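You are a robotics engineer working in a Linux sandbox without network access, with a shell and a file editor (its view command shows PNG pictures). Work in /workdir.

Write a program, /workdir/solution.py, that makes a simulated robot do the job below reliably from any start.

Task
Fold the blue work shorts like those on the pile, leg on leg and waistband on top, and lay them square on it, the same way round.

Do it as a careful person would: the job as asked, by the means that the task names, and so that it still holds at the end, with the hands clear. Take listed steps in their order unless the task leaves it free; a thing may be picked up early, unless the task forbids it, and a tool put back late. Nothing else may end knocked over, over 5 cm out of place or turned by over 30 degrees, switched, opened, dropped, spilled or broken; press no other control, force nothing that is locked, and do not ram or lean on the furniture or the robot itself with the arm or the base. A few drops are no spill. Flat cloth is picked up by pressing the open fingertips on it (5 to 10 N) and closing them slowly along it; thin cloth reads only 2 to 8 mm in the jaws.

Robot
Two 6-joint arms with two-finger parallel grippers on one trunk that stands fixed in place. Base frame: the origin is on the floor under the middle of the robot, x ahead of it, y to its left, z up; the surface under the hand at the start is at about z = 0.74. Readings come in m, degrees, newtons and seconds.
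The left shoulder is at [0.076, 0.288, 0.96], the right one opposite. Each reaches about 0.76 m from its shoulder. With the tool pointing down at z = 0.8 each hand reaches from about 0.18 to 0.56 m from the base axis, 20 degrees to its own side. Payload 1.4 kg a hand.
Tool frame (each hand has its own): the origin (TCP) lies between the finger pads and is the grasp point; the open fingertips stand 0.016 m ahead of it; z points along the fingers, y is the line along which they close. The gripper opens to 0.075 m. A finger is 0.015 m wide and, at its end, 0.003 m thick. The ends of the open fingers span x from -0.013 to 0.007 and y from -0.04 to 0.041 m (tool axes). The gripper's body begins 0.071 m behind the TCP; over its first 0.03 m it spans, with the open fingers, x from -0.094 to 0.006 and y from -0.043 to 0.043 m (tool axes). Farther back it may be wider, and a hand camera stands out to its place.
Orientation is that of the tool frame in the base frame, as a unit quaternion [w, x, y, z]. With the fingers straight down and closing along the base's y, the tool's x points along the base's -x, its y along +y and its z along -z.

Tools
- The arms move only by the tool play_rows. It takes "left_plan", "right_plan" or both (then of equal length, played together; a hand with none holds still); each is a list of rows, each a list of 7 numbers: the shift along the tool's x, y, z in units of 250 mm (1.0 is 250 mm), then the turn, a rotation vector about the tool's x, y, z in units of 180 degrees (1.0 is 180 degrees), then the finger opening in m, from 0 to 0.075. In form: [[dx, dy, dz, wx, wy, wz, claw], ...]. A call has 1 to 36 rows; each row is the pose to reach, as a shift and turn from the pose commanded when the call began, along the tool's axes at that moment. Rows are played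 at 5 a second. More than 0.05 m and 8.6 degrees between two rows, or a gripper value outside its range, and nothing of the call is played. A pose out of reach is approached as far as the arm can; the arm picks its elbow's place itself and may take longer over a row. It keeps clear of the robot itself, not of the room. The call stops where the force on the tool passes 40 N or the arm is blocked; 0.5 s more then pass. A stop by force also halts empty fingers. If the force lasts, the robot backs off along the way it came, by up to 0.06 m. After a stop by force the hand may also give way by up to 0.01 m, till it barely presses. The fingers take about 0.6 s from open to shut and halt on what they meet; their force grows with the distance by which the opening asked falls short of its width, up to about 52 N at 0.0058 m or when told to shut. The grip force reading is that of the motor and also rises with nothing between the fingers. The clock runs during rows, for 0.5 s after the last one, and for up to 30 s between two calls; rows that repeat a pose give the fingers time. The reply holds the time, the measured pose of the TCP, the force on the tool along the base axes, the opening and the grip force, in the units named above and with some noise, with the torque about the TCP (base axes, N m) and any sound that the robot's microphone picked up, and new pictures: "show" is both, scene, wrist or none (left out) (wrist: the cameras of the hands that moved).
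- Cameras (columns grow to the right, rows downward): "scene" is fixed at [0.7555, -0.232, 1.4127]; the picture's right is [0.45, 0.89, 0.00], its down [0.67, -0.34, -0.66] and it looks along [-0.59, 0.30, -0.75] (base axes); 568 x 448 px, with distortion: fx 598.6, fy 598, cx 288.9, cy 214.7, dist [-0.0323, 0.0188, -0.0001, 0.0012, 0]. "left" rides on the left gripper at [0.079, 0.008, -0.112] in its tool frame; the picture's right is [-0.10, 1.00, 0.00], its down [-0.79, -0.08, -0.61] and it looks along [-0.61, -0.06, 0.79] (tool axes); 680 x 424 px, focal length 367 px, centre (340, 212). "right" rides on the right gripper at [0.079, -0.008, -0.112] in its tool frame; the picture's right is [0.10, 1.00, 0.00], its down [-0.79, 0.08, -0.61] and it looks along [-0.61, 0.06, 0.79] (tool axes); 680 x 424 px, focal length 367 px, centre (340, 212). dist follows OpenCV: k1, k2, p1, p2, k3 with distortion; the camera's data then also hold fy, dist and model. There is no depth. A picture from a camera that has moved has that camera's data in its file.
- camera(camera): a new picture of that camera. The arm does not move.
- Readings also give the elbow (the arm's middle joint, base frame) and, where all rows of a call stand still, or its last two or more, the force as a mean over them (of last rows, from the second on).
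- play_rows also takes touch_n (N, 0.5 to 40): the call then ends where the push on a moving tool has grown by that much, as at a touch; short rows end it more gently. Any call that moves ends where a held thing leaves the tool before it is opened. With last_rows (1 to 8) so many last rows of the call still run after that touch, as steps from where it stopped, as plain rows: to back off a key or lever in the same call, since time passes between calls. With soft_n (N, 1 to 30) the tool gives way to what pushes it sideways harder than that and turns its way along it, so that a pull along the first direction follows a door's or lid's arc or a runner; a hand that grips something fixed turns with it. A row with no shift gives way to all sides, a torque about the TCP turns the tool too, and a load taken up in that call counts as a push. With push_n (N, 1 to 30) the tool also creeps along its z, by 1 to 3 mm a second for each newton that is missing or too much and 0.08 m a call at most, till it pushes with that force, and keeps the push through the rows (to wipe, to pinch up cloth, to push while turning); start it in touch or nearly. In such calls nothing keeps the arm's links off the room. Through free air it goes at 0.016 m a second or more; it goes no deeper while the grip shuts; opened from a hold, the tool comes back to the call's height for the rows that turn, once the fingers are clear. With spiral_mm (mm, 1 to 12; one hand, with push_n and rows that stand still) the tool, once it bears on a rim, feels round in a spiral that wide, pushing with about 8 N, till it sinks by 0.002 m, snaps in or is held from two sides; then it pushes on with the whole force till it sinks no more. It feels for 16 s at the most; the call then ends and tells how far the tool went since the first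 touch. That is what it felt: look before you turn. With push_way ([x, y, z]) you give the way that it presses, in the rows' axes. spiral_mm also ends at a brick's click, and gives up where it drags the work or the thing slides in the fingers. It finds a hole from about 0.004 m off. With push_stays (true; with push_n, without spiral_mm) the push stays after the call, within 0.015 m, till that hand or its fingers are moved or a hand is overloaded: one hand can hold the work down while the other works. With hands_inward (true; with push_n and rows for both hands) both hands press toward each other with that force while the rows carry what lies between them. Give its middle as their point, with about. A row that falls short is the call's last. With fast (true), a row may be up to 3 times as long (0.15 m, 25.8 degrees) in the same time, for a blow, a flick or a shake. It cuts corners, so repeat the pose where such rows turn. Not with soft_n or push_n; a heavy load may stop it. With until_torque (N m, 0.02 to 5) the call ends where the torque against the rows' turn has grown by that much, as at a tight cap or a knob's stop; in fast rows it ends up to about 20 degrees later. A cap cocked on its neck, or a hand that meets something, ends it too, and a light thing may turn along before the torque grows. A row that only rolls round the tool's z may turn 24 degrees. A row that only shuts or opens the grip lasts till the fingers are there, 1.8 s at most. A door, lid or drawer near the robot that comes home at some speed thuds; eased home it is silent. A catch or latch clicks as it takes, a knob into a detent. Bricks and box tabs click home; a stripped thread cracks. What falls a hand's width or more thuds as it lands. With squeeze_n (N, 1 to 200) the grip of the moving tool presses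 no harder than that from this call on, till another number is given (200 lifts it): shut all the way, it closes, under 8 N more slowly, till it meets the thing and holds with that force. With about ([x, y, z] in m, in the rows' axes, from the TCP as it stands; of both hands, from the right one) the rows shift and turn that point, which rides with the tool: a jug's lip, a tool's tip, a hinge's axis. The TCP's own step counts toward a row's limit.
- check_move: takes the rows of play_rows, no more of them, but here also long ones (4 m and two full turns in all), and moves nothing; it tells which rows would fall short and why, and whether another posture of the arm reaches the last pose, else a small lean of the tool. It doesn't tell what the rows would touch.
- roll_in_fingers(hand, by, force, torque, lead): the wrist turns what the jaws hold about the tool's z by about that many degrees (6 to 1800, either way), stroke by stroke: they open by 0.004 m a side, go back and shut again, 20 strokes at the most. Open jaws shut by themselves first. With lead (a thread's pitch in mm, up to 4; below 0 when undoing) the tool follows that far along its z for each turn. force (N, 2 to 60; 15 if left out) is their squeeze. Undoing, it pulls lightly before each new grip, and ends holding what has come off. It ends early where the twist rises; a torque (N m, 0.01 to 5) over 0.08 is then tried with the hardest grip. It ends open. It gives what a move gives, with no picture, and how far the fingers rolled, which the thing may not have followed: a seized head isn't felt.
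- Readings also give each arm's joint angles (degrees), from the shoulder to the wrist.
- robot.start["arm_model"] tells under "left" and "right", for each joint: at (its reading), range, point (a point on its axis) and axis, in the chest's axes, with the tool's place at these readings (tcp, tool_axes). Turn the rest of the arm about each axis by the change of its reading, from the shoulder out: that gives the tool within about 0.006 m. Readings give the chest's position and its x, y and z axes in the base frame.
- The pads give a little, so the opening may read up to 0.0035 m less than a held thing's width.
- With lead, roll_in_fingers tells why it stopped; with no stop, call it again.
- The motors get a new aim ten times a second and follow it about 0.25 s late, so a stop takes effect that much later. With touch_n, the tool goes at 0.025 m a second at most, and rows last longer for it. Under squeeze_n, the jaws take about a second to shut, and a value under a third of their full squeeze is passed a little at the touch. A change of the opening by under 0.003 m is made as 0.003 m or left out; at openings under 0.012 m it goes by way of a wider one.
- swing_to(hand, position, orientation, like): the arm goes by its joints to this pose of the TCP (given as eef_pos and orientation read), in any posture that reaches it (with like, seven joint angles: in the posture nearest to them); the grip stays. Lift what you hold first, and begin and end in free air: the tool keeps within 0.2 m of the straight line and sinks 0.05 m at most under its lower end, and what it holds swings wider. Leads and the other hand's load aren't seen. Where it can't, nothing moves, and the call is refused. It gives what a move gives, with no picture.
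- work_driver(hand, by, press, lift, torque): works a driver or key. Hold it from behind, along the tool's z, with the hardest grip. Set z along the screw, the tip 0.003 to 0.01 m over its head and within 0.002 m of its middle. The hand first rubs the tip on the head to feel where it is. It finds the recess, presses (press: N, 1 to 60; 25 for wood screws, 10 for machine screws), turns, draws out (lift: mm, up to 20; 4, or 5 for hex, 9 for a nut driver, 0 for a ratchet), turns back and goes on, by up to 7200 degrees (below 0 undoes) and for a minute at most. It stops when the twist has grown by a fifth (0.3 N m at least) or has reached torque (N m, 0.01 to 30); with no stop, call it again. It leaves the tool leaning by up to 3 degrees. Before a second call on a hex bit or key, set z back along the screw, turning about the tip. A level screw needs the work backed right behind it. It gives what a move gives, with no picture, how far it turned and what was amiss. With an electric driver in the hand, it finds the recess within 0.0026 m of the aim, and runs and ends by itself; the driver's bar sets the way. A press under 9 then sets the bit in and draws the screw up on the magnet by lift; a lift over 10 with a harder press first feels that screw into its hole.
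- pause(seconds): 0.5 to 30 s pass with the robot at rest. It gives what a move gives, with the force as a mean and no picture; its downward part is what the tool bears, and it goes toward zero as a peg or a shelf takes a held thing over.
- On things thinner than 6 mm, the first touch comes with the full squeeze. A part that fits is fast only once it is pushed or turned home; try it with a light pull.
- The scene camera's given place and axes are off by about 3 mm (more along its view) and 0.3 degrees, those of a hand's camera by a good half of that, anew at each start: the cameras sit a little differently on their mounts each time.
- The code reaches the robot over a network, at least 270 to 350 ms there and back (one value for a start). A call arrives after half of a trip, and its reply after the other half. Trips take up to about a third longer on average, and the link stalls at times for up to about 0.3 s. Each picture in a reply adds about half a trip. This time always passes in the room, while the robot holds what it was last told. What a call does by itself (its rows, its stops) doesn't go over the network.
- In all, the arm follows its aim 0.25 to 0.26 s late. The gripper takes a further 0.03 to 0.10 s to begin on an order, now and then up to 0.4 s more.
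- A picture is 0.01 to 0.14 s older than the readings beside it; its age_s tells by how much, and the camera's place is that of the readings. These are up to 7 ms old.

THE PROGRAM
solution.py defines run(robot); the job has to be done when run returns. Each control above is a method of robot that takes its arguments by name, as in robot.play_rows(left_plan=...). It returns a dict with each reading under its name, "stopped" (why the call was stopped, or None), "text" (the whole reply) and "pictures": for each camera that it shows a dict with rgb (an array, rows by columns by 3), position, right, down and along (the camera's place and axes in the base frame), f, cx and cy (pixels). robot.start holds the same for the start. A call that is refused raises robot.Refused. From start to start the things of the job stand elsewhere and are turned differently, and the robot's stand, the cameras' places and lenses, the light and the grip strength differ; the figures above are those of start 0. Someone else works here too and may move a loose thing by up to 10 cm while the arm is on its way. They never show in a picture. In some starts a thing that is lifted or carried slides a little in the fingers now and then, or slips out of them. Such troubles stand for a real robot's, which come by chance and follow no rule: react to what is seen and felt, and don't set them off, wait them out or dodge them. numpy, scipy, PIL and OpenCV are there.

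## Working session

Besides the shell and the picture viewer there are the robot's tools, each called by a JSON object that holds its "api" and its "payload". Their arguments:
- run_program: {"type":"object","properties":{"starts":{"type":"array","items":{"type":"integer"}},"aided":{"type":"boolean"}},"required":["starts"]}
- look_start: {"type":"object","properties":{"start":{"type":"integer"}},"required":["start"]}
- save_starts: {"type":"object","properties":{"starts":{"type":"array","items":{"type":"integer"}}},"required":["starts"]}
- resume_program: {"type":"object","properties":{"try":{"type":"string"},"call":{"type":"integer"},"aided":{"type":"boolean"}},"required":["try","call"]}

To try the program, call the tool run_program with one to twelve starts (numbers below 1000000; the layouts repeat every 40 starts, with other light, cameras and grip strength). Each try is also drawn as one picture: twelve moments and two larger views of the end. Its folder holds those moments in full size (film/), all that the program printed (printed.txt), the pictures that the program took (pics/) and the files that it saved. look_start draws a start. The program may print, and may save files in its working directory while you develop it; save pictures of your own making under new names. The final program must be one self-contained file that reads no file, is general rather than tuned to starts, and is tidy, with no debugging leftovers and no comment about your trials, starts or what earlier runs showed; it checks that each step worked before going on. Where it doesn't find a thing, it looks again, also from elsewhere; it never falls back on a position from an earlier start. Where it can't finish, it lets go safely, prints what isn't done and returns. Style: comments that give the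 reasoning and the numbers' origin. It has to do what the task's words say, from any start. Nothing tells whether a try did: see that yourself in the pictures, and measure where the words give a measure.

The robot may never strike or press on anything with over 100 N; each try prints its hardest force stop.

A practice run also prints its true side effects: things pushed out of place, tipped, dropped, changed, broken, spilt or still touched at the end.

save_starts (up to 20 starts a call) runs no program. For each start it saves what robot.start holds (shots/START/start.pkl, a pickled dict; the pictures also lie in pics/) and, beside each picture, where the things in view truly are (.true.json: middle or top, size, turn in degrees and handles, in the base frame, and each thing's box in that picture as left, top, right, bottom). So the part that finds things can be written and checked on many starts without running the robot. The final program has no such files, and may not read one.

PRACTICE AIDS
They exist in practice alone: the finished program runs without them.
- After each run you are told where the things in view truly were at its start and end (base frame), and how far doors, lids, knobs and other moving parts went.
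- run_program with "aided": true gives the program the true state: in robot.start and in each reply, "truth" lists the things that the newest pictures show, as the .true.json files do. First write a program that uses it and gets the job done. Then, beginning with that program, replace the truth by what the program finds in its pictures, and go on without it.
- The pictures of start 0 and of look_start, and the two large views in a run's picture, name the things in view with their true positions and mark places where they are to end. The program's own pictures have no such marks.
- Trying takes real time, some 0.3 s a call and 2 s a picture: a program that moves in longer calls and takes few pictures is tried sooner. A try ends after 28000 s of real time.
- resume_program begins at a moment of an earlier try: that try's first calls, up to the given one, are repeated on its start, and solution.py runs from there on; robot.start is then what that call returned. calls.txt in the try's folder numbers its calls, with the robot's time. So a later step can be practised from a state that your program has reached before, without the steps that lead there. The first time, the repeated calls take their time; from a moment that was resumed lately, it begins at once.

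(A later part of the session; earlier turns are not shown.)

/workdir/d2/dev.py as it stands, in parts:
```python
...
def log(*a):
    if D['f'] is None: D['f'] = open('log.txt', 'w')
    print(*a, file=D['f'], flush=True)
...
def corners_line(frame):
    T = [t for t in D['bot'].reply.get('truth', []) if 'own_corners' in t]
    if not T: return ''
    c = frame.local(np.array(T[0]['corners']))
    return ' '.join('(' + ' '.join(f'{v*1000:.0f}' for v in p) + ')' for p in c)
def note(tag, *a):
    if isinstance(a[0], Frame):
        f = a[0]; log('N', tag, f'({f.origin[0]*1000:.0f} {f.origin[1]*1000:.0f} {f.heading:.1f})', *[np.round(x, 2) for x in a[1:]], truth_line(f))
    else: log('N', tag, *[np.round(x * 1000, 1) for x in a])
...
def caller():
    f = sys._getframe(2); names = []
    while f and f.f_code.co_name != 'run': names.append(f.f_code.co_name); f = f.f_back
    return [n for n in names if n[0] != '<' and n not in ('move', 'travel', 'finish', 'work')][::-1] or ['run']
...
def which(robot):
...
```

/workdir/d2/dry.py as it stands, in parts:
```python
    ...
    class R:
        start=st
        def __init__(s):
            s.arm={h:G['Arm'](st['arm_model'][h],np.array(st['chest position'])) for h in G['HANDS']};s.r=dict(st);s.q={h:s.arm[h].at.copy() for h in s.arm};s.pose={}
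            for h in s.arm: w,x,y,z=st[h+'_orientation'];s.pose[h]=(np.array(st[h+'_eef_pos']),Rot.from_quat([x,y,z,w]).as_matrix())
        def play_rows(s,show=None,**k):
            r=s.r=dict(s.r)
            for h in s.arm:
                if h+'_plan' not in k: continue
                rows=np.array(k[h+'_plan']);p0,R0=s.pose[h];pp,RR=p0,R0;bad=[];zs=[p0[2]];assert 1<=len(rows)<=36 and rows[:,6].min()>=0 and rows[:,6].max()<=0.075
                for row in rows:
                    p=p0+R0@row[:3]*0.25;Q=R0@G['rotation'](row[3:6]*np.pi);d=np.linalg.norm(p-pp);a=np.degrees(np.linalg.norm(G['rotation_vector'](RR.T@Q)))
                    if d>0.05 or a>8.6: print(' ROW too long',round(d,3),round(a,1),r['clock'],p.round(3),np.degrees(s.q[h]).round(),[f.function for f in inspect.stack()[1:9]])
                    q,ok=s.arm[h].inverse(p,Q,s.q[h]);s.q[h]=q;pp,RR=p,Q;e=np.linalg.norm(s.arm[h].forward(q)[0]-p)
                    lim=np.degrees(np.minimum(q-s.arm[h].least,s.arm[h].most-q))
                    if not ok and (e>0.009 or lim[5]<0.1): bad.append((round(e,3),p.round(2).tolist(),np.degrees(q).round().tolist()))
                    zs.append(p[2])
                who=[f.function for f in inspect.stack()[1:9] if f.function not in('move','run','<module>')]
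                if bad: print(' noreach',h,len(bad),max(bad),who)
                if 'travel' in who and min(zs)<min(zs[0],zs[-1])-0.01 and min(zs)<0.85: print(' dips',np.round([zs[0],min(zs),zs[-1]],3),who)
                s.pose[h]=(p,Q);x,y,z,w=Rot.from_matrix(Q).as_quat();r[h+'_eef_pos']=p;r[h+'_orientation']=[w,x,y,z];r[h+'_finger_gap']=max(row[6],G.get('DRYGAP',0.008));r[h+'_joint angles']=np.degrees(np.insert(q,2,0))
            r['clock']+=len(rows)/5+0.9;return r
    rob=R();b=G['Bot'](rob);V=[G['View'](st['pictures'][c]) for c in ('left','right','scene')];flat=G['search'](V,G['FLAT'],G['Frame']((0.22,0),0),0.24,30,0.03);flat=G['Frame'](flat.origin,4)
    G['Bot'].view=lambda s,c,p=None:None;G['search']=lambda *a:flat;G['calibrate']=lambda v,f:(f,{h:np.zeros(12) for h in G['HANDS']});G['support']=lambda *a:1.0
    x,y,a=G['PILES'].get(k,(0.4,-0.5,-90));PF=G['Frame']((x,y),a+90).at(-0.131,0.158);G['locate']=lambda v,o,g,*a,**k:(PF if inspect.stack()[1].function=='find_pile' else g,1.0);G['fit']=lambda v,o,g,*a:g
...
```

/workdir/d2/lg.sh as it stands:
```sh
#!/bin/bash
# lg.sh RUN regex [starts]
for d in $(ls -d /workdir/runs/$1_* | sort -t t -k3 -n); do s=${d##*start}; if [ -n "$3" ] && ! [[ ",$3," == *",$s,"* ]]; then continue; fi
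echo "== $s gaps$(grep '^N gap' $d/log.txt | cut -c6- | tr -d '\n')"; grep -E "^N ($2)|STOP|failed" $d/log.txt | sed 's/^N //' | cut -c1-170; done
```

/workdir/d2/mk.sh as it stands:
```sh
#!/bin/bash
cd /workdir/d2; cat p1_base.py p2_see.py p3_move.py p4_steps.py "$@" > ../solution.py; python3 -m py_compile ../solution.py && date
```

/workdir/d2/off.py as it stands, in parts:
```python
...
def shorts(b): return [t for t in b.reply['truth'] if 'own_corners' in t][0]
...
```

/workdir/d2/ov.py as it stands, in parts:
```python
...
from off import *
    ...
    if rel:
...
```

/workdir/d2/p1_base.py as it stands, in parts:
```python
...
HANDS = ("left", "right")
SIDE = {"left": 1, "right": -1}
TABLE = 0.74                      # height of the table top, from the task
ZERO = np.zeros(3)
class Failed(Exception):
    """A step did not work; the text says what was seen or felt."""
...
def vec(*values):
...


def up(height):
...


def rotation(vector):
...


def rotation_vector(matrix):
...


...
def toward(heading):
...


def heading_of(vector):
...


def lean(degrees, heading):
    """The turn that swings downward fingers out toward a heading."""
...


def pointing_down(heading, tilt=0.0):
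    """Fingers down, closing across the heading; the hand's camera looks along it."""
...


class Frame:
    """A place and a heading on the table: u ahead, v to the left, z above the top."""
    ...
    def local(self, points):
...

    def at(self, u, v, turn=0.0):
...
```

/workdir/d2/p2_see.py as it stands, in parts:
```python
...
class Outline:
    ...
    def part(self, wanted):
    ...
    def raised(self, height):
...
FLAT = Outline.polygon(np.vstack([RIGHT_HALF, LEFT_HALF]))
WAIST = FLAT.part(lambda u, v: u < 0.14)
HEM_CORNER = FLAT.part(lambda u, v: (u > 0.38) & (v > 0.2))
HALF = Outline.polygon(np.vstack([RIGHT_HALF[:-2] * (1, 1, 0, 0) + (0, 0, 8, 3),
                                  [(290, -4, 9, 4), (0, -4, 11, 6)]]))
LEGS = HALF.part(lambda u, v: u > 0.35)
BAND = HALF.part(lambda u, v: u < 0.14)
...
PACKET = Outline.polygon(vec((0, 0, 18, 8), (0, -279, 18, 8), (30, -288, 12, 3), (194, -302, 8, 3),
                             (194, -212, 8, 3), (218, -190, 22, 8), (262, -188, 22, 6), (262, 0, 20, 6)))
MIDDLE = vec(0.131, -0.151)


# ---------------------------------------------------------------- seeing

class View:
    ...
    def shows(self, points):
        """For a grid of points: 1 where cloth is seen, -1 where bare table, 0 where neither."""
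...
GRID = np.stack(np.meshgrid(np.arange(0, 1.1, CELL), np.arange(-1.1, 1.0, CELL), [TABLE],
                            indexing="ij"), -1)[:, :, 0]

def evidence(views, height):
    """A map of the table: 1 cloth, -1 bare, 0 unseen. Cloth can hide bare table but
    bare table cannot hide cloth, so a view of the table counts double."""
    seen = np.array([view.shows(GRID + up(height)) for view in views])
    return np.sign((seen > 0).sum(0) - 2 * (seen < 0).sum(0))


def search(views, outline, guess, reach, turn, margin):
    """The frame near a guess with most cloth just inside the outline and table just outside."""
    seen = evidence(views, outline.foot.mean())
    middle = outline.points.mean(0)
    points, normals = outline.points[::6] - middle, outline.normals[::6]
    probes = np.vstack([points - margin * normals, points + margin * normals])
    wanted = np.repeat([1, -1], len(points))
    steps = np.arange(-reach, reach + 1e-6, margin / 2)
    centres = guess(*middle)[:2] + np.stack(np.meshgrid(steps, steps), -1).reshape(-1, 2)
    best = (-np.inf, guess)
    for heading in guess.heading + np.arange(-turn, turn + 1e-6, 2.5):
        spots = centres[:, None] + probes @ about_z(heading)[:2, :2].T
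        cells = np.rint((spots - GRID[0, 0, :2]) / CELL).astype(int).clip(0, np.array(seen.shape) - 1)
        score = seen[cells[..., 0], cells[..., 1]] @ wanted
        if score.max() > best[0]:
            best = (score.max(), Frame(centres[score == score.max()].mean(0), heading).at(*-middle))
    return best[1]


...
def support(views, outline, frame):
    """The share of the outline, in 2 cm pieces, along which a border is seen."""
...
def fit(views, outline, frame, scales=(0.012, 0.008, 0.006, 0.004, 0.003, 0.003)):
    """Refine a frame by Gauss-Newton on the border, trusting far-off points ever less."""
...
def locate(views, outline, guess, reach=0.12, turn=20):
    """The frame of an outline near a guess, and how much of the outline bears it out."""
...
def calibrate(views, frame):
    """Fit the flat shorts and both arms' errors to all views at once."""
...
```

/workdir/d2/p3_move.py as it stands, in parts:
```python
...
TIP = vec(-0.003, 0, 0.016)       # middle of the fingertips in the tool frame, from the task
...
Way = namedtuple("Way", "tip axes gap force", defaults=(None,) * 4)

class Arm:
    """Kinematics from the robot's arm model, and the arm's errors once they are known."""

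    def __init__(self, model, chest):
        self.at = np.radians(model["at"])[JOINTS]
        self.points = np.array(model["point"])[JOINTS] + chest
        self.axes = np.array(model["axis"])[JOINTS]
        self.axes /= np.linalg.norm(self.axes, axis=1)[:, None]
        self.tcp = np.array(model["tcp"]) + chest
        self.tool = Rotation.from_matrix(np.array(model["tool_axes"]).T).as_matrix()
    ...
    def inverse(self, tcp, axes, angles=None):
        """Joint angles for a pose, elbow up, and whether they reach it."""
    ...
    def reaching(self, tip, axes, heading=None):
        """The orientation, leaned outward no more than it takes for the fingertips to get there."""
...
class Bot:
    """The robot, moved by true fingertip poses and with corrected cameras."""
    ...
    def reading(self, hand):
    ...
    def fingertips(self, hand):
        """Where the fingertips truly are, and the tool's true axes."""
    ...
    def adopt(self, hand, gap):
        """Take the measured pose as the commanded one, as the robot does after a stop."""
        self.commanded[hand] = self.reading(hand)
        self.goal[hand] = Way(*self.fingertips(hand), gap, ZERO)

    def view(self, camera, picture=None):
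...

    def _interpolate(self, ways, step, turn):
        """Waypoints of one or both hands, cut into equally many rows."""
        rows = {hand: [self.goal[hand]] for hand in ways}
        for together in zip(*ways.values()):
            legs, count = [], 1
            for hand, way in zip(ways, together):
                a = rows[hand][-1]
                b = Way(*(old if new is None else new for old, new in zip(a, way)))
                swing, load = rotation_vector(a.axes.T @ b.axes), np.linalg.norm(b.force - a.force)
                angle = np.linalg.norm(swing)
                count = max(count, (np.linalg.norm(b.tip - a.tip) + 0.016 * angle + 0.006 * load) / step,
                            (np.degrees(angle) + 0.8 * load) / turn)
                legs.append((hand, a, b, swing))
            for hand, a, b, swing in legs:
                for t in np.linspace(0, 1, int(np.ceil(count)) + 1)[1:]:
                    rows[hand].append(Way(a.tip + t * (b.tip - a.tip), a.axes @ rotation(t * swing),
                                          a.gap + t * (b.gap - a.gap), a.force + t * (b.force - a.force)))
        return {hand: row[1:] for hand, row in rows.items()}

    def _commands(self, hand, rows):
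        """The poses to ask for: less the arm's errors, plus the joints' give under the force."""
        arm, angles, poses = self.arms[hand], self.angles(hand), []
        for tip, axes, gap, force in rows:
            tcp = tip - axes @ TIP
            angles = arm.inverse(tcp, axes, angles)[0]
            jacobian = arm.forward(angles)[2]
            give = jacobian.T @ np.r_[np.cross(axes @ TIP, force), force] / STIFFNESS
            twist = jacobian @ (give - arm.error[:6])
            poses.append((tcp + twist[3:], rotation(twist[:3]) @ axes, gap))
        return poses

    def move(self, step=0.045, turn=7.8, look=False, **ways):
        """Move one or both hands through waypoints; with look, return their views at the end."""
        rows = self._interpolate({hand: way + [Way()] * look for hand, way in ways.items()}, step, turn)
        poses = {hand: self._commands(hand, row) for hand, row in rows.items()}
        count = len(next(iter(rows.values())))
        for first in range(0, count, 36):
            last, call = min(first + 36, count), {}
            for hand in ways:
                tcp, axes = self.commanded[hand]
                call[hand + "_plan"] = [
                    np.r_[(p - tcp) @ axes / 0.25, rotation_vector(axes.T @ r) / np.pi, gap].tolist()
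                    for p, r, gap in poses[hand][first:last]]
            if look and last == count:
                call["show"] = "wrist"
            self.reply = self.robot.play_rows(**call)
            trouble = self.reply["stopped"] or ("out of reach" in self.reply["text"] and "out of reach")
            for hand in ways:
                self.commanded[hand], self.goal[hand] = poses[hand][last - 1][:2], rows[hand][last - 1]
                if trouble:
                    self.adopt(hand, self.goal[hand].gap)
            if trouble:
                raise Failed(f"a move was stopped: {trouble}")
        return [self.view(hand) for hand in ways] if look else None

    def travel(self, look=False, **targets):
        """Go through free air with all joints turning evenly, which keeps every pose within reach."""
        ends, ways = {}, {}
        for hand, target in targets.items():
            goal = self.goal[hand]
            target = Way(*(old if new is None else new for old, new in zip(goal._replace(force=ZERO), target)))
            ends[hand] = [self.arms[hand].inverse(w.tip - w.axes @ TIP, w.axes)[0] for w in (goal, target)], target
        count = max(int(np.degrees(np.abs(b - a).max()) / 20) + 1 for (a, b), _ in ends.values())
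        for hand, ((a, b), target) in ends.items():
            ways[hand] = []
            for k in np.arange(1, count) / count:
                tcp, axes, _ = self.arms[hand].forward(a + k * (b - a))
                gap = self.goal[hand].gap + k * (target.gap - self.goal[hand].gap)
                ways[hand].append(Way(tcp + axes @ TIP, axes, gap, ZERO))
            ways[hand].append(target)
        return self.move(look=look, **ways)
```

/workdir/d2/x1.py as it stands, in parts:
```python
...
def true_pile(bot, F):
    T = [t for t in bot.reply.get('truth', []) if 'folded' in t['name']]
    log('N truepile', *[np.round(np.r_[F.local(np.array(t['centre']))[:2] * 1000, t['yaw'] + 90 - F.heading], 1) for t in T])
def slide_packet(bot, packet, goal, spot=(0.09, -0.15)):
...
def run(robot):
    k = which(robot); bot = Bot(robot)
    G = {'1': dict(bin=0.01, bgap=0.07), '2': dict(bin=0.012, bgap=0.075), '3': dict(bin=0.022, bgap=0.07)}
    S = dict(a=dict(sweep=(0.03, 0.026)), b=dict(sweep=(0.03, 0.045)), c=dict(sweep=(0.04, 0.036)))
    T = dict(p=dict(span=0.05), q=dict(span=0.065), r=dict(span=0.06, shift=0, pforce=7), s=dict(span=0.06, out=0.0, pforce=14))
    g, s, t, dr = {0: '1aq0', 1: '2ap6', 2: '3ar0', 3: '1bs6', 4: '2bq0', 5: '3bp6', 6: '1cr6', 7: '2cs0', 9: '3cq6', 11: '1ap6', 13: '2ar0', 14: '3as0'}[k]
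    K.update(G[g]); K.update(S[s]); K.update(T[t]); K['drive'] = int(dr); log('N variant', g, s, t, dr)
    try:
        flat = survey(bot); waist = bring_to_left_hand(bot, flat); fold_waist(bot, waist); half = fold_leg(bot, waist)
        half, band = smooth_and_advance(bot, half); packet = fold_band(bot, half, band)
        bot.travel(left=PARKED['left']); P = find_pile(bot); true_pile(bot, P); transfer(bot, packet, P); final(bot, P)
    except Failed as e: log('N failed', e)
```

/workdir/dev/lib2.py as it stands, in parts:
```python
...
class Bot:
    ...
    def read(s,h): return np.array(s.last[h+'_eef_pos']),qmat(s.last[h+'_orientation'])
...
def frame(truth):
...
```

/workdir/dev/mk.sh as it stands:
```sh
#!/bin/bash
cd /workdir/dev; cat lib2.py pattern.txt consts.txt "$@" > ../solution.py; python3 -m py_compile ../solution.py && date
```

```bash
mkdir -p /workdir/d3; cd /workdir/d3; cp ../d2/{p1_base.py,p2_see.py,p3_move.py,dev.py,off.py,ov.py,lg.sh,dry.py,mk.sh} .; sed -i 's#/workdir/d2#/workdir/d3#g' mk.sh off.py
python3 - <<'E'
import re
s=open('p2_see.py').read()
s=s.replace('''MIDDLE = vec(0.131, -0.151)
''','''MIDDLE = vec(0.131, -0.151)
BODY = PACKET.part(lambda u, v: (u < 0.17) | (v < -0.22))
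SWUNG = HALF.part(lambda u, v: (u < 0.08) | (v < -0.15))
''')
s=s.replace('''def evidence(views, height):
    """A map of the table: 1 cloth, -1 bare, 0 unseen. Cloth can hide bare table but
    bare table cannot hide cloth, so a view of the table counts double."""
    seen = np.array([view.shows(GRID + up(height)) for view in views])
    return np.sign((seen > 0).sum(0) - 2 * (seen < 0).sum(0))
''','''def evidence(views, points):
    """For a grid of points: 1 cloth, -1 bare, 0 unseen. Cloth can hide bare table but
    bare table cannot hide cloth, so a view of the table counts double."""
    seen = np.array([view.shows(points) for view in views])
    return np.sign((seen > 0).sum(0) - 2 * (seen < 0).sum(0))


def conflict(views, outline, frame, margin=0.025):
    """The share of the visible outline with bare table well inside or cloth well outside."""
    probes = outline.points + margin * vec(-1, 1)[:, None, None] * outline.normals
    probes = np.dstack([probes, np.tile(outline.foot, (2, 1))]) @ frame.axes.T + frame.origin
    inside, outside = evidence(views, probes)
    return np.sum((inside < 0) | (outside > 0)) / max(50, np.sum((inside != 0) | (outside != 0)))
''')
s=s.replace("seen = evidence(views, outline.foot.mean())","seen = evidence(views, GRID + up(outline.foot.mean()))")
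open('p2_see.py','w').write(s)

s=open('p3_move.py').read()
a=s.index('    def _interpolate');b=s.index('    def _commands')
s=s[:a]+s[b:]
s=s.replace('''class Arm:
''','''def cut(starts, ways, step, turn):
    """Waypoints of one or both hands, cut into equally many rows of at most a step and a turn."""
    rows = {hand: [starts[hand]] for hand in ways}
    for together in zip(*ways.values()):
        legs, count = [], 1
        for hand, way in zip(ways, together):
            a = rows[hand][-1]
            b = Way(*(old if new is None else new for old, new in zip(a, way)))
            swing, load = rotation_vector(a.axes.T @ b.axes), np.linalg.norm(b.force - a.force)
            angle = np.linalg.norm(swing)
            count = max(count, (np.linalg.norm(b.tip - a.tip) + 0.016 * angle + 0.006 * load) / step,
                        (np.degrees(angle) + 0.8 * load) / turn)
            legs.append((hand, a, b, swing))
        for hand, a, b, swing in legs:
            for t in np.linspace(0, 1, int(np.ceil(count)) + 1)[1:]:
                rows[hand].append(Way(a.tip + t * (b.tip - a.tip), a.axes @ rotation(t * swing),
                                      a.gap + t * (b.gap - a.gap), a.force + t * (b.force - a.force)))
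    return {hand: row[1:] for hand, row in rows.items()}


class Arm:
''')
s=s.replace("self.commanded[hand] = self.reading(hand)","self.commanded[hand] = Way(*self.reading(hand), gap, ZERO)")
s=s.replace("poses.append((tcp + twist[3:], rotation(twist[:3]) @ axes, gap))","poses.append(Way(tcp + twist[3:], rotation(twist[:3]) @ axes, gap, ZERO))")
a=s.index('    def move(');b=s.index('    def travel(')
s=s[:a]+'''    def move(self, step=0.045, look=False, **ways):
        """Move one or both hands through waypoints; with look, return their views at the end."""
        goals = cut(self.goal, {hand: way + [Way()] * look for hand, way in ways.items()}, step, 7.8)
        rows = cut(self.commanded, {hand: self._commands(hand, goals[hand]) for hand in ways}, 0.0495, 8.5)
        count = len(next(iter(rows.values())))
        for first in range(0, count, 36):
            call = {"show": "wrist"} if look and first + 36 >= count else {}
            for hand in ways:
                tcp, axes = self.commanded[hand][:2]
                call[hand + "_plan"] = [
                    np.r_[(row.tip - tcp) @ axes / 0.25, rotation_vector(axes.T @ row.axes) / np.pi,
                          np.clip(row.gap, 0, 0.075)].tolist() for row in rows[hand][first:first + 36]]
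            try:
                self.reply = self.robot.play_rows(**call)
            except self.robot.Refused as refusal:
                raise Failed(f"a move was refused: {refusal}") from refusal
            trouble = self.reply["stopped"] or ("out of reach" in self.reply["text"] and "out of reach")
            for hand in ways:
                self.commanded[hand], self.goal[hand] = rows[hand][:first + 36][-1], goals[hand][-1]
                if trouble:
                    self.adopt(hand, self.commanded[hand].gap)
            if trouble:
                raise Failed(f"a move was stopped: {trouble}")
        return [self.view(hand) for hand in ways] if look else None

'''+s[b:]
open('p3_move.py','w').write(s)
E
grep -h -o "stopped in row.*" /workdir/runs/01[2-5]_*/log.txt | sed -E 's/row [0-9]+/row N/' | cut -c1-200 | sort | uniq -c; grep -h STOP /workdir/runs/01[4-5]_*/log.txt | cut -c1-60 | sort | uniq -c
```

```text
      6 stopped in row N (left hand): the held thing left the tool; the commanded pose is now the measured one []
      1 stopped in row N (right hand): the arm was blocked; the commanded pose is now the measured one []
      7 stopped in row N (right hand): the force on the tool passed its limit at 40 N (the readings are from after the stop); the commanded pose is now the measured one []
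      1 stopped in row N (right hand): the force on the tool passed its limit at 41 N (the readings are from after the stop); the commanded pose is now the measured one []
      2 stopped in row N (right hand): the force on the tool passed its limit at 43 N (the readings are from after the stop); the commanded pose is now the measured one []
      1 STOP fold_leg/pinch a move was stopped: stopped in row 3 (le
      2 STOP fold_leg/pinch a move was stopped: stopped in row 4 (le
      1 STOP fold_leg/pinch a move was stopped: stopped in row 6 (le
      1 STOP fold_leg/pinch a move was stopped: stopped in row 7 (le
      1 STOP transfer/pinch a move was stopped: stopped in row 2 (ri
      2 STOP transfer/pinch a move was stopped: stopped in row 3 (ri
      3 STOP transfer/pinch a move was stopped: stopped in row 4 (ri
      2 STOP transfer/pinch a move was stopped: stopped in row 5 (ri
      1 STOP transfer/pinch a move was stopped: stopped in row 6 (ri
      2 STOP transfer/pinch a move was stopped: stopped in row 9 (ri
```

```bash
cd /workdir/d3; cat > p4_steps.py <<'E'


# ---------------------------------------------------------------- skills

PARKED = {hand: Way(vec(0.3, 0.36 * side, 0.95), pointing_down(-65 * side, 3), 0.0)
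          for hand, side in SIDE.items()}
ONE_LAYER, FOUR_LAYERS = 0.0012, 0.0048


def resting(place, axes, gap, height):
    """The fingertips' middle when their lowest edge is at a height above the table."""
    return vec(place[0], place[1], TABLE + height + 0.01 * abs(axes[2, 0]) + gap / 2 * abs(axes[2, 1]))


def reach(bot, hand, tip, axes, gap=None, heading=None):
    return Way(tip, bot.arms[hand].reaching(tip, axes, heading), gap)


def viewpoint(bot, hand, place, heading, tilt=0.0, height=0.34):
    """The pose that puts a hand's camera over a place; shut fingers hide least."""
    axes = pointing_down(heading, tilt)
    return reach(bot, hand, vec(place[0], place[1], TABLE + height) - axes @ bot.lens[hand], axes, 0.0)


def look_from_both_sides(bot, place, back=0.065, height=0.34):
    return bot.travel(look=True, **{
        hand: viewpoint(bot, hand, place + vec(-back, side * 0.27, 0), -78 * side, 0, height)
        for hand, side in SIDE.items()})


def look_down(bot, place, swing=70):
    """Two views from nearly straight above, by the right hand, so that the fingers hide different parts."""
    bearing, views = bot.arms["right"].bearing(place), []
    now = heading_of(-bot.goal["right"].axes[:, 0])
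    for heading in sorted((bearing - swing, bearing + swing), key=lambda h: abs(h - now)):
        spot = place - 0.05 * toward(bearing) - 0.1 * toward(heading)
        views += bot.travel(look=True, right=viewpoint(bot, "right", spot, heading, -22, 0.43))
    return views


def expect(what, views, outline, guess, enough, reach=0.12, turn=20):
    """The frame of an outline that has to be in the views."""
    frame, seen = locate(views, outline, guess, reach, turn)
    if seen < enough or conflict(views, outline, frame) > 0.1:
        raise Failed(f"the pictures do not show {what}")
    return frame


def pinch(bot, hand, thing, place, axes, gap, shift, force, depth, least, lift=0.03):
    """Press the open fingertips on the cloth, shut them along it, and lift."""
    press = up(-force)
    views = bot.travel(look=True, **{hand: Way(resting(place, axes, gap, depth + 0.06), axes, gap)})
    if conflict(views, *thing) > 0.3:
        raise Failed("the cloth is no longer where it was seen")
    bot.move(0.02, **{hand: [Way(resting(place, axes, gap, depth + 0.022)),
                             Way(resting(place, axes, gap, depth)), Way(force=press), Way()]})
    for _ in range(3):
        done = 1 - bot.gap(hand) / gap
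        ways = [Way(resting(place + k * shift, axes, gap * (1 - k), depth), axes, gap * (1 - k), press)
                for k in np.arange(1, 9) / 8 if k > done + 0.05 or k == 1]
        try:
            bot.move(**{hand: ways + [Way()]})
            break
        except Failed:
            continue
    bot.move(0.02, **{hand: [Way(gap=0.0, force=ZERO), Way(bot.goal[hand].tip + up(lift))]})
    if bot.gap(hand) < least:
        raise Failed(f"the pinch holds only {1000 * bot.gap(hand):.1f} mm of cloth")


def carry(bot, hand, ways, step=0.03):
    bot.move(step, **{hand: ways})
    if bot.gap(hand) < ONE_LAYER:
        raise Failed("the cloth slipped out of the fingers")


def gliding(bot, hand, start, end, heading, turn, gap, force, height):
    """Waypoints that come down on the cloth, slide it along under a press, and rise again."""
    along = (end - start) / (np.linalg.norm(end - start) + 0.005)
    ways = []
    for k in np.linspace(0, 1, 4):
        place, facing = start + k * (end - start), heading + k * turn
        axes = bot.arms[hand].reaching(resting(place, np.eye(3), 0, height + 0.03) + 0.01 * toward(facing),
                                       pointing_down(facing), facing)
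        ways.append(Way(resting(place, axes, gap, height), axes, gap, up(-force) + 0.3 * force * along))
    first, last = ways[0], ways[-1]
    above = first._replace(tip=first.tip + up(0.06), force=ZERO)
    return above, ([Way(first.tip), Way(force=up(-force))] + ways
                   + [Way(force=up(-force)), Way(force=ZERO), Way(last.tip + up(0.06))])


def glide(bot, hand, start, end, turn=0.0, gap=0.07, force=10, height=0.008):
    heading = bot.arms[hand].bearing((start + end) / 2) - turn / 2
    above, ways = gliding(bot, hand, start, end, heading, turn, gap, force, height)
    bot.travel(**{hand: above})
    bot.move(0.025, **{hand: ways})


def let_go(bot):
    """Lower whatever is held, open, and take both hands up and aside."""
    for hand in HANDS:
        tip, axes, gap, _ = bot.goal[hand]
        ways = []
        if gap == 0 and bot.gap(hand) > ONE_LAYER:
            tip = vec(tip[0], tip[1], min(tip[2], TABLE + 0.06))
            ways += [Way(tip, force=ZERO), Way(gap=0.04), Way()]
        if tip[2] < TABLE + 0.12:
            ways += [Way(force=ZERO), reach(bot, hand, vec(tip[0], tip[1], TABLE + 0.12), axes)]
        if ways:
            bot.move(0.03, **{hand: ways})
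    bot.travel(**PARKED)


# ---------------------------------------------------------------- steps

def survey(bot):
    views = [bot.view(camera) for camera in HANDS + ("scene",)]
    for nearer in (0.0, 0.03, 0.05):
        middle = search(views, FLAT, Frame((0.22, 0), 0), 0.24, 30, 0.03)(0.25, 0)[1] / 2
        views = [] if nearer else views
        for x, y, z, heading, tilt in ((0.22, 0.22, 0.985, 0, -8), (0.42, 0.28, 0.955, -75, 0),
                                       (0.5, 0.22, 0.865, -10, 8)):
            views += bot.move(look=True, **{
                hand: [reach(bot, hand, vec(x, middle + side * (y - nearer), z + nearer / 2),
                             pointing_down(side * heading, tilt), 0.075)] for hand, side in SIDE.items()})
        flat, errors = calibrate(views, search(views, FLAT, Frame((0.22, 0), 0), 0.24, 30, 0.03))
        if support(views, FLAT, flat) > 0.8:
            for hand in HANDS:
                bot.arms[hand].error = errors[hand]
                bot.goal[hand] = Way(*bot.fingertips(hand), 0.075, ZERO)
            return flat
    raise Failed("the pictures do not show the flat shorts")


def slide_to_left_hand(bot, job):
    goal = Frame((0.19, 0.185), np.clip(job.shorts.heading, -8, 8) - 3)
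    for _ in range(3):
        if np.linalg.norm(job.shorts.origin - goal.origin) > 0.045:
            above, ways = {}, {}
            for hand, spot, force, lag in (("left", (0.22, 0.2), 9, 0.012), ("right", (0.23, -0.13), 8, 0.0)):
                start, end = job.shorts(*spot), goal(*spot) + lag * goal.v
                first, last = bot.arms[hand].bearing(start), bot.arms[hand].bearing(end)
                above[hand], ways[hand] = gliding(bot, hand, start, end, first, last - first, 0.05, force, 0.004)
            bot.travel(**above)
            bot.move(0.025, **ways)
            job.shorts = goal
        views = bot.travel(look=True, left=Way(goal(0.03, 0.15, 0.23), pointing_down(0, -6), 0.0),
                           right=Way(goal(0.06, -0.25, 0.23), pointing_down(25, -4), 0.0))
        job.shorts = expect("the flat shorts", views, FLAT, job.shorts, 0.35)
        if np.linalg.norm(job.shorts.origin - goal.origin) <= 0.045:
            job.shorts = fit(views, WAIST, job.shorts)
            return
    raise Failed("the shorts do not slide")


def fold_waist(bot, job):
    waist = job.shorts
    gap, axes = 0.04, pointing_down(waist.heading, -20)
    bot.travel(right=Way(vec(0.33, -0.25, 0.95), pointing_down(35)))
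    pinch(bot, "left", (WAIST, waist), waist(0.022, 0.177), axes, gap, -gap / 2 * waist.v, 8, 0.003, ONE_LAYER)
    radius = 0.152
    arc = [waist(0.022 - 0.018 * k, radius * np.cos(k * np.pi) - 0.006 * k, 0.014 + 0.7 * radius * np.sin(k * np.pi))
           for k in np.arange(1, 7) / 6]
    carry(bot, "left", [reach(bot, "left", tip, axes, heading=-90) for tip in arc])
    tip, out = arc[-1], -waist.v
    axes = bot.arms["left"].reaching(tip + 0.05 * out + up(0.05), axes, -90)
    bot.move(0.025, left=[Way(tip + 0.012 * out, gap=0.03), Way(), Way(tip + 0.05 * out + up(0.004), axes),
                          Way(tip + 0.05 * out + up(0.07))])


def fold_leg(bot, job):
    waist, gap, inset = job.shorts, 0.045, 0.03
    guess = waist.at(0.2, 0.245, 53).at(-0.48, -0.314)
    views = bot.travel(look=True, left=Way(guess(0.44, 0.28, 0.13), pointing_down(guess.heading), 0.075),
                       right=viewpoint(bot, "right", waist(0.25, -0.36), 30, 0, 0.32))
    corner = expect("the left hem's corner", views[:1], HEM_CORNER, guess, 0.6, 0.1, 25)
    job.shorts = leg = expect("the right leg", views[1:], LEGS, waist, 0.6, 0.1, 15)
    bot.travel(right=PARKED["right"])
    pinch(bot, "left", (HEM_CORNER, corner), corner(0.48 - inset, 0.311 - gap / 2), pointing_down(corner.heading),
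          gap, ZERO, 12, 0.002, ONE_LAYER)
    start, end = resting(bot.goal["left"].tip, np.eye(3), 0, 0.014), leg(0.48 - inset, -0.311 + gap - K["hover"], 0.014)
    middle, top = (start + end) / 2, waist(0.27, -0.03, 0.16)
    carry(bot, "left", [
        reach(bot, "left", middle + (start - middle) * np.cos(k * np.pi) + (top - middle) * np.sin(k * np.pi),
              pointing_down(corner.heading + (leg.heading - corner.heading) * min(1, 1.3 * k)))
        for k in np.arange(1, 9) / 8], 0.035)
    clear = end - 0.03 * leg.v + vec(-0.012, 0, 0.004)
    bot.move(0.025, left=[Way(end - 0.008 * leg.v, gap=0.03), Way(),
                          reach(bot, "left", clear, pointing_down(leg.heading)), Way(clear + vec(-0.03, 0.02, 0.07))])
    job.shorts = expect("leg on leg", look_from_both_sides(bot, leg(0.26, -0.14)), HALF, leg, 0.7)


def smooth_hem(bot, job):
    for start, end in (((0.43, -0.24), (0.455, -0.34)), ((0.33, -0.235), (0.335, -0.325))):
        glide(bot, "right", job.shorts(*start), job.shorts(*end), gap=0.0, force=0.5)
    bot.travel(right=PARKED["right"])


def fold_band(bot, job):
    half = job.shorts
    ahead = max(0.01, 0.26 - half(0, -0.1)[0])
    glide(bot, "left", half(0.3, -0.14), half(0.3 + ahead, -0.14), gap=0.05, force=8)
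    job.shorts = half.at(ahead, 0)
    views = look_from_both_sides(bot, job.shorts(0.2, -0.13))
    job.shorts = half = expect("leg on leg", views, HALF, job.shorts, 0.7)
    band = fit(views, BAND, half)

    gap, held, high = 0.07, 0.08, 0.2
    axes = pointing_down(half.heading - 90)
    place = band(held - gap / 2, -0.11)
    across = half.local(place)[1]
    back = (0.25 - half(0, across)[0]) / half.u[0]
    aside = across + 0.14 * (0.14 - back)
    legs = half.at(back + 0.4 - held - 0.48, 0.02)
    bot.travel(right=viewpoint(bot, "right", legs(0.2, -0.45), legs.heading + 30, 20, 0.35))
    pinch(bot, "left", (BAND, band), place, axes, gap, gap / 2 * half.u, 16, 0.004, FOUR_LAYERS, 0.04)

    def through(frame, points):
        return [reach(bot, "left", frame(u, v, z), lean(tilt, frame.heading) @ axes, heading=frame.heading)
                for u, v, z, tilt in points]

    job.shorts = legs
    carry(bot, "left", through(half, [(held + 0.02, across, 0.7 * high, 0),
                                      (min(held, back + 0.05), (across + aside) / 2, high, 0), (back, aside, high, 0)]))
    job.shorts = legs = expect("the hems", bot.move(look=True, right=[Way()]), LEGS, legs, 0.6, 0.08)
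    land, v = 0.48 + K["overhang"] - held, -0.1
    carry(bot, "left", through(legs, [(land - 0.2, v, 0.97 * high, 0), (land - 0.1, v, 0.8 * high, -5),
                                      (land - 0.03, v, 0.45 * high, -10), (land, v, 0.03, -15)]))
    opened, lifted = through(legs, [(land + 0.01, v, 0.028, -10), (land + 0.01, v, 0.1, 0)])
    bot.move(0.02, left=[opened._replace(gap=0.035), Way(), lifted])


FOLD = (0.48 - 0.194, -0.005)


def plough(bot, packet, across):
    axes = lean(K["plean"], packet.heading) @ pointing_down(packet.heading - 90)
    z0, z1 = K["pz"]
    ways = [reach(bot, "left", packet(u, across, z), axes, 0.0, packet.heading)
            for u, z in ((0.06, 0.1), (0.07, z0), (0.17, z0), (0.28, z1), (0.28, 0.09))]
    bot.travel(left=ways[0])
    bot.move(0.02, left=ways[1:])


def unroll_band(bot, job):
    lip = np.array([[(0.232, v, 0.015) for v in np.arange(-0.16, -0.025, 0.005)]])
    for across in (-0.1, -0.06, -0.14):
        plough(bot, job.shorts.at(*FOLD), across)
        views = look_from_both_sides(bot, job.shorts.at(*FOLD)(*MIDDLE))
        packet = expect("the folded pair", views, BODY, job.shorts.at(*FOLD), 0.6)
        job.shorts = packet.at(-FOLD[0], -FOLD[1])
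        if np.mean(evidence(views, lip @ packet.axes.T + packet.origin) < 0) < 0.1:
            return
    print("The waistband has not turned out flat.")


def find_pile(bot):
    pile = Frame((0.4, -0.52), 0).at(*-MIDDLE)
    for swing in (70, 70, 50, 85):
        place = pile(*MIDDLE)
        pile, seen = locate(look_down(bot, place, swing), PILE, pile, 0.18, 30)
        if seen > 0.65 and np.linalg.norm(pile(*MIDDLE) - place) < 0.08:
            return Frame(pile(0.135, -0.153), pile.heading + 1).at(*-MIDDLE)
    raise Failed("the pictures do not show the pile")


PILE = PACKET.raised(0.012)


def line_up(bot, job):
    bot.travel(left=PARKED["left"])
    job.pile = pile = find_pile(bot)
    ahead = 0.305 / np.tan(np.radians(K["theta"]))
    while ahead > 0.19 and np.linalg.norm((pile(ahead + 0.02, 0.05) - bot.arms["right"].points[0])[:2]) > 0.54:
        ahead -= 0.01
    goal = pile.at(ahead, 0.305)
    for _ in range(3):
        packet = job.shorts.at(*FOLD)
        start, end = packet(0.09, -0.15), goal(0.09, -0.15)
        way = np.linalg.norm(end - start)
        glide(bot, "right", start, end + (end - start) / way * min(0.016, 0.1 * way), goal.heading - packet.heading)
        job.shorts = goal.at(-FOLD[0], -FOLD[1])
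        views = look_down(bot, goal(*MIDDLE))
        packet = locate(views, PACKET, goal)[0]
        job.shorts = packet.at(-FOLD[0], -FOLD[1])
        if conflict(views, PILE, pile) > 0.3:
            raise Failed("the pile is no longer where it was seen")
        if np.linalg.norm(packet(*MIDDLE) - goal(*MIDDLE)) < 0.04 and abs(packet.heading - goal.heading) < 12:
            return
    raise Failed("the folded pair does not slide")


def pull_onto_pile(bot, job):
    packet, pile = job.shorts.at(*FOLD), job.pile
    span, tilt = K["span"], 10
    while True:
        axes = lean(tilt, packet.heading) @ pointing_down(packet.heading - 88)
        if tilt > 30 or bot.arms["right"].inverse(packet(span / 2, -0.255, 0.06) - axes @ TIP, axes)[1]:
            break
        tilt += 3
    pinch(bot, "right", (BODY, packet), packet(span / 2 - 0.007, -0.255), axes, span / np.cos(np.radians(tilt)),
          -span / 2 * packet.u, 10, 0.002, FOUR_LAYERS)
    back, end = toward(pile.heading + K["theta"]), pile(*K["end"])
    axes = lean(15, pile.heading) @ pointing_down(pile.heading - 85)
    job.shorts = pile.at(-FOLD[0], -FOLD[1])
    carry(bot, "right", [reach(bot, "right", tip, axes) for tip in (
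        bot.goal["right"].tip - 0.02 * back + up(0.025), end + 0.285 * back + up(0.075), end + 0.11 * back + up(0.075),
        end + up(0.05))])
    opened, drawn, lifted = (reach(bot, "right", end - by * pile.u + up(z), axes, 0.035)
                             for by, z in ((0.01, 0.054), (0.045, 0.06), (0.045, 0.13)))
    bot.move(0.02, right=[opened, Way(), drawn, lifted])


def square_up(bot, job):
    look_down(bot, job.pile(*MIDDLE))
E
cat > x2.py <<'E'

K = dict(hover=0.008, overhang=0.066, plean=20, pz=(0.016, 0.016), theta=49, span=0.06, end=(0.022, -0.275))
def wrap(name, before=None, after=None):
    f = globals()[name]
    def g(*a, **k):
        if before: before(*a, **k)
        r = f(*a, **k)
        if after: after(r, *a, **k)
        return r
    g.__code__ = g.__code__.replace(co_name='work'); globals()[name] = g
def oname(o): return [k for k, v in globals().items() if v is o][0]
wrap('locate', after=lambda r, v, o, *a, **k: note(oname(o) + '.' + caller()[0], r[0], r[1], _conflict(v, o, r[0])))
_conflict = conflict
wrap('conflict', after=lambda r, v, o, *a: log('N conflict', caller()[-1], oname(o), round(r, 2)) if caller()[-1] != 'expect' else None)
wrap('pinch', after=lambda r, bot, hand, *a: note('gap', bot.gap(hand)))
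def side_view(bot, p):
    bot.travel(right=reach(bot, 'right', p + vec(-0.03, -0.22, 0.15), lean(42, 90) @ pointing_down(80), 0.075)); peek(bot)
def peek(bot): bot.move(look=True, right=[Way()])
wrap('plough', before=lambda bot, p, v: (side_view(bot, p(0.18, -0.1)), note('rolled', p)), after=lambda r, bot, p, v: (peek(bot), note('ploughed', p)))
def true_pile(bot, F):
    T = [t for t in bot.reply.get('truth', []) if 'folded' in t['name']]
    log('N truepile', *[np.round(np.r_[(F.local(np.array(t['centre']))[:2] - MIDDLE) * 1000, t['yaw'] + 90 - F.heading], 1) for t in sorted(T, key=lambda t: -t['centre'][2])])
wrap('pull_onto_pile', before=lambda bot, job: log('N start', np.round(job.pile.local(job.shorts(*FOLD))[:2] * 1000), round(job.shorts.heading - job.pile.heading, 1), corners_line(job.shorts.at(*FOLD))))
wrap('square_up', after=lambda r, bot, job: (true_pile(bot, job.pile), note('end', job.pile), log('N c1', corners_line(job.pile))))
from types import SimpleNamespace
def run(robot):
    k = which(robot); bot = Bot(robot)
    V = 'abcd'[k % 4]; log('N variant', V)
    K.update(dict(a=dict(), b=dict(pz=(0.010, 0.012)), c=dict(plean=40, pz=(0.014, 0.035)), d=dict(plean=5, pz=(0.016, 0.02)))[V])
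    try:
        job = SimpleNamespace(shorts=survey(bot))
        for step in (slide_to_left_hand, fold_waist, fold_leg, smooth_hem, fold_band, unroll_band, line_up, pull_onto_pile, square_up): step(bot, job)
    except Failed as e: log('N failed', e)
    let_go(bot)
E
python3 - <<'E'
s=open('/workdir/d3/dry.py').read()
s=s.replace("start=st\n","start=st\n        class Refused(Exception): pass\n")
s=s.replace("G['support']=lambda *a:1.0","G['support']=lambda *a:1.0;G['conflict']=lambda *a:0;G['evidence']=lambda *a:np.ones(3)")
s=s.replace("G.get('DRYGAP',0.008))","0.008 if p[2]<0.99 and row[6]==0 and any(f.function in('pinch','carry') for f in inspect.stack()[1:6]) else 0)")
open('/workdir/d3/dry.py','w').write(s)
E
./mk.sh dev.py x2.py; python3 dry.py 0,1,2,3,5,14,21,24
```

```text
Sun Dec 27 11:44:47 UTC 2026
start 0
  clock 184 []
start 1
  clock 189 []
start 2
  clock 183 []
start 3
  clock 192 []
start 5
  clock 182 []
start 14
  clock 187 []
start 21
  clock 193 []
start 24
  clock 185 []
```

{"api": "run_program", "payload": {"starts": [0,8,24,17,21,25,10,18,22,15,19,23], "aided": true}}

```text
start 0: the program ran to its end; ended at 25 s after 7 calls; force stops 0; side effects: none; picture: runs/016_start0/film.png
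truly, at the start (base frame, m): blue work shorts middle [0.476, -0.05, 0.743], its own corners (two of the hem, then the upper outer ends) [[0.735, -0.35, 0.746], [0.691, 0.283, 0.746], [0.221, 0.131, 0.747], [0.249, -0.261, 0.751]], the middle of its top edge [0.235, -0.067, 0.742], 100% lying open; folded blue shorts middle [0.446, -0.565, 0.764], turned -101.0 degrees; folded blue shorts middle [0.431, -0.554, 0.748], turned -104.0 degrees
truly, at the end (base frame, m): blue work shorts middle [0.435, 0.182, 0.743], its own corners (two of the hem, then the upper outer ends) [[0.676, -0.119, 0.743], [0.64, 0.514, 0.742], [0.195, 0.362, 0.745], [0.223, -0.03, 0.75]], the middle of its top edge [0.207, 0.164, 0.742], 96% lying open; folded blue shorts middle [0.446, -0.565, 0.764], turned -101.0 degrees; folded blue shorts middle [0.431, -0.554, 0.748], turned -104.0 degrees

start 8: the program ran to its end; ended at 199 s after 62 calls; force stops 0; side effects: none; picture: runs/016_start8/film.png
truly, at the start (base frame, m): blue work shorts middle [0.476, 0.05, 0.743], its own corners (two of the hem, then the upper outer ends) [[0.735, -0.25, 0.746], [0.691, 0.383, 0.746], [0.221, 0.231, 0.747], [0.249, -0.161, 0.751]], the middle of its top edge [0.235, 0.033, 0.742], 100% lying open; folded blue shorts middle [0.441, -0.465, 0.764], turned -77.0 degrees; folded blue shorts middle [0.424, -0.463, 0.748], turned -80.0 degrees
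truly, at the end (base frame, m): blue work shorts middle [0.411, -0.456, 0.783], its own corners (two of the hem, then the upper outer ends) [[0.505, -0.507, 0.773], [0.524, -0.594, 0.78], [0.563, -0.463, 0.78], [0.546, -0.493, 0.798]], the middle of its top edge [0.522, -0.313, 0.8], 29% lying open; folded blue shorts middle [0.441, -0.465, 0.764], turned -77.0 degrees; folded blue shorts middle [0.424, -0.463, 0.748], turned -80.0 degrees

start 24: the program ran to its end; ended at 24 s after 7 calls; force stops 0; side effects: none; picture: runs/016_start24/film.png
truly, at the start (base frame, m): blue work shorts middle [0.426, 0.0, 0.743], its own corners (two of the hem, then the upper outer ends) [[0.685, -0.3, 0.746], [0.641, 0.333, 0.746], [0.171, 0.181, 0.747], [0.199, -0.211, 0.751]], the middle of its top edge [0.185, -0.017, 0.742], 100% lying open; folded blue shorts middle [0.39, -0.56, 0.764], turned -107.0 degrees; folded blue shorts middle [0.381, -0.544, 0.748], turned -110.0 degrees
truly, at the end (base frame, m): blue work shorts middle [0.433, 0.178, 0.742], its own corners (two of the hem, then the upper outer ends) [[0.68, -0.121, 0.744], [0.647, 0.503, 0.742], [0.184, 0.356, 0.745], [0.219, -0.037, 0.75]], the middle of its top edge [0.201, 0.158, 0.742], 98% lying open; folded blue shorts middle [0.39, -0.56, 0.764], turned -107.0 degrees; folded blue shorts middle [0.381, -0.544, 0.748], turned -110.0 degrees

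start 17: the program ran to its end; ended at 25 s after 7 calls; force stops 0; side effects: none; picture: runs/016_start17/film.png
truly, at the start (base frame, m): blue work shorts middle [0.426, 0.0, 0.743], its own corners (two of the hem, then the upper outer ends) [[0.685, -0.3, 0.746], [0.641, 0.333, 0.746], [0.171, 0.181, 0.747], [0.199, -0.211, 0.751]], the middle of its top edge [0.185, -0.017, 0.742], 100% lying open
truly, at the end (base frame, m): blue work shorts middle [0.432, 0.18, 0.742], its own corners (two of the hem, then the upper outer ends) [[0.679, -0.119, 0.744], [0.651, 0.501, 0.742], [0.182, 0.359, 0.745], [0.217, -0.034, 0.75]], the middle of its top edge [0.199, 0.161, 0.742], 98% lying open; folded blue shorts middle [0.381, -0.518, 0.764], turned -84.0 degrees; folded blue shorts middle [0.363, -0.518, 0.748], turned -86.0 degrees

start 21: the program ran to its end; ended at 26 s after 7 calls; force stops 0; side effects: none; picture: runs/016_start21/film.png
truly, at the start (base frame, m): blue work shorts middle [0.426, -0.1, 0.743], its own corners (two of the hem, then the upper outer ends) [[0.685, -0.4, 0.746], [0.641, 0.233, 0.746], [0.171, 0.081, 0.747], [0.199, -0.311, 0.751]], the middle of its top edge [0.185, -0.117, 0.742], 100% lying open; folded blue shorts middle [0.425, -0.629, 0.764], turned -88.0 degrees; folded blue shorts middle [0.405, -0.632, 0.748], turned -91.0 degrees
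truly, at the end (base frame, m): blue work shorts middle [0.423, 0.187, 0.743], its own corners (two of the hem, then the upper outer ends) [[0.661, -0.116, 0.743], [0.618, 0.528, 0.742], [0.181, 0.361, 0.745], [0.22, -0.031, 0.75]], the middle of its top edge [0.198, 0.163, 0.742], 95% lying open

start 25: the program ran to its end; ended at 25 s after 7 calls; force stops 0; side effects: none; picture: runs/016_start25/film.png
truly, at the start (base frame, m): blue work shorts middle [0.426, 0.0, 0.743], its own corners (two of the hem, then the upper outer ends) [[0.685, -0.3, 0.746], [0.641, 0.333, 0.746], [0.171, 0.181, 0.747], [0.199, -0.211, 0.751]], the middle of its top edge [0.185, -0.017, 0.742], 100% lying open
truly, at the end (base frame, m): blue work shorts middle [0.43, 0.186, 0.743], its own corners (two of the hem, then the upper outer ends) [[0.667, -0.121, 0.744], [0.638, 0.516, 0.742], [0.195, 0.373, 0.745], [0.21, -0.02, 0.75]], the middle of its top edge [0.2, 0.175, 0.742], 97% lying open; folded blue shorts middle [0.454, -0.515, 0.764], turned -112.0 degrees; folded blue shorts middle [0.449, -0.497, 0.748], turned -114.0 degrees

start 10: the program ran to its end; ended at 26 s after 7 calls; force stops 0; side effects: none; picture: runs/016_start10/film.png
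truly, at the start (base frame, m): blue work shorts middle [0.426, -0.1, 0.743], its own corners (two of the hem, then the upper outer ends) [[0.685, -0.4, 0.746], [0.641, 0.233, 0.746], [0.171, 0.081, 0.747], [0.199, -0.311, 0.751]], the middle of its top edge [0.185, -0.117, 0.742], 100% lying open; folded blue shorts middle [0.395, -0.617, 0.764], turned -88.0 degrees; folded blue shorts middle [0.376, -0.619, 0.748], turned -90.0 degrees
truly, at the end (base frame, m): blue work shorts middle [0.422, 0.189, 0.743], its own corners (two of the hem, then the upper outer ends) [[0.674, -0.106, 0.744], [0.612, 0.53, 0.742], [0.18, 0.364, 0.745], [0.214, -0.029, 0.75]], the middle of its top edge [0.194, 0.165, 0.742], 96% lying open; folded blue shorts middle [0.395, -0.617, 0.764], turned -88.0 degrees; folded blue shorts middle [0.376, -0.619, 0.748], turned -90.0 degrees

start 18: the program ran to its end; ended at 204 s after 61 calls; force stops 0; side effects: none; picture: runs/016_start18/film.png
truly, at the start (base frame, m): blue work shorts middle [0.442, 0.065, 0.743], its own corners (two of the hem, then the upper outer ends) [[0.714, -0.223, 0.747], [0.642, 0.407, 0.747], [0.179, 0.234, 0.747], [0.225, -0.156, 0.751]], the middle of its top edge [0.202, 0.037, 0.742], 100% lying open
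truly, at the end (base frame, m): blue work shorts middle [0.382, -0.524, 0.782], its own corners (two of the hem, then the upper outer ends) [[0.474, -0.579, 0.773], [0.493, -0.664, 0.784], [0.544, -0.525, 0.774], [0.529, -0.552, 0.783]], the middle of its top edge [0.491, -0.371, 0.801], 30% lying open; folded blue shorts middle [0.405, -0.541, 0.764], turned -76.0 degrees; folded blue shorts middle [0.387, -0.538, 0.748], turned -79.0 degrees

start 22: the program ran to its end; ended at 26 s after 7 calls; force stops 0; side effects: none; picture: runs/016_start22/film.png
truly, at the start (base frame, m): blue work shorts middle [0.426, -0.1, 0.743], its own corners (two of the hem, then the upper outer ends) [[0.685, -0.4, 0.746], [0.641, 0.233, 0.746], [0.171, 0.081, 0.747], [0.199, -0.311, 0.751]], the middle of its top edge [0.185, -0.117, 0.742], 100% lying open
truly, at the end (base frame, m): blue work shorts middle [0.435, 0.183, 0.742], its own corners (two of the hem, then the upper outer ends) [[0.69, -0.107, 0.744], [0.647, 0.509, 0.742], [0.181, 0.355, 0.745], [0.228, -0.037, 0.75]], the middle of its top edge [0.203, 0.157, 0.742], 98% lying open; folded blue shorts middle [0.382, -0.611, 0.764], turned -76.0 degrees; folded blue shorts middle [0.364, -0.608, 0.748], turned -79.0 degrees

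start 15: the program ran to its end; ended at 26 s after 7 calls; force stops 0; side effects: none; picture: runs/016_start15/film.png
truly, at the start (base frame, m): blue work shorts middle [0.426, -0.05, 0.743], its own corners (two of the hem, then the upper outer ends) [[0.685, -0.35, 0.746], [0.641, 0.283, 0.746], [0.171, 0.131, 0.747], [0.199, -0.261, 0.751]], the middle of its top edge [0.185, -0.067, 0.742], 100% lying open
truly, at the end (base frame, m): blue work shorts middle [0.429, 0.184, 0.743], its own corners (two of the hem, then the upper outer ends) [[0.671, -0.12, 0.744], [0.632, 0.517, 0.742], [0.194, 0.368, 0.745], [0.213, -0.025, 0.75]], the middle of its top edge [0.2, 0.17, 0.742], 96% lying open; folded blue shorts middle [0.397, -0.581, 0.764], turned -72.0 degrees; folded blue shorts middle [0.375, -0.576, 0.748], turned -75.0 degrees

start 19: the program ran to its end; ended at 26 s after 7 calls; force stops 0; side effects: none; picture: runs/016_start19/film.png
truly, at the start (base frame, m): blue work shorts middle [0.476, -0.1, 0.743], its own corners (two of the hem, then the upper outer ends) [[0.735, -0.4, 0.746], [0.691, 0.233, 0.746], [0.221, 0.081, 0.747], [0.249, -0.311, 0.751]], the middle of its top edge [0.235, -0.117, 0.742], 100% lying open
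truly, at the end (base frame, m): blue work shorts middle [0.432, 0.176, 0.743], its own corners (two of the hem, then the upper outer ends) [[0.664, -0.126, 0.744], [0.64, 0.507, 0.742], [0.176, 0.342, 0.745], [0.235, -0.048, 0.75]], the middle of its top edge [0.206, 0.145, 0.742], 96% lying open; folded blue shorts middle [0.458, -0.604, 0.748], turned -112.0 degrees

start 23: the program ran to its end; ended at 26 s after 7 calls; force stops 0; side effects: none; picture: runs/016_start23/film.png
truly, at the start (base frame, m): blue work shorts middle [0.426, 0.0, 0.743], its own corners (two of the hem, then the upper outer ends) [[0.685, -0.3, 0.746], [0.641, 0.333, 0.746], [0.171, 0.181, 0.747], [0.199, -0.211, 0.751]], the middle of its top edge [0.185, -0.017, 0.742], 100% lying open; folded blue shorts middle [0.407, -0.531, 0.764], turned -91.0 degrees; folded blue shorts middle [0.387, -0.532, 0.748], turned -93.0 degrees
truly, at the end (base frame, m): blue work shorts middle [0.43, 0.182, 0.742], its own corners (two of the hem, then the upper outer ends) [[0.673, -0.123, 0.745], [0.635, 0.513, 0.742], [0.19, 0.364, 0.745], [0.213, -0.028, 0.75]], the middle of its top edge [0.2, 0.167, 0.742], 97% lying open; folded blue shorts middle [0.407, -0.531, 0.764], turned -91.0 degrees; folded blue shorts middle [0.387, -0.532, 0.748], turned -93.0 degrees
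```

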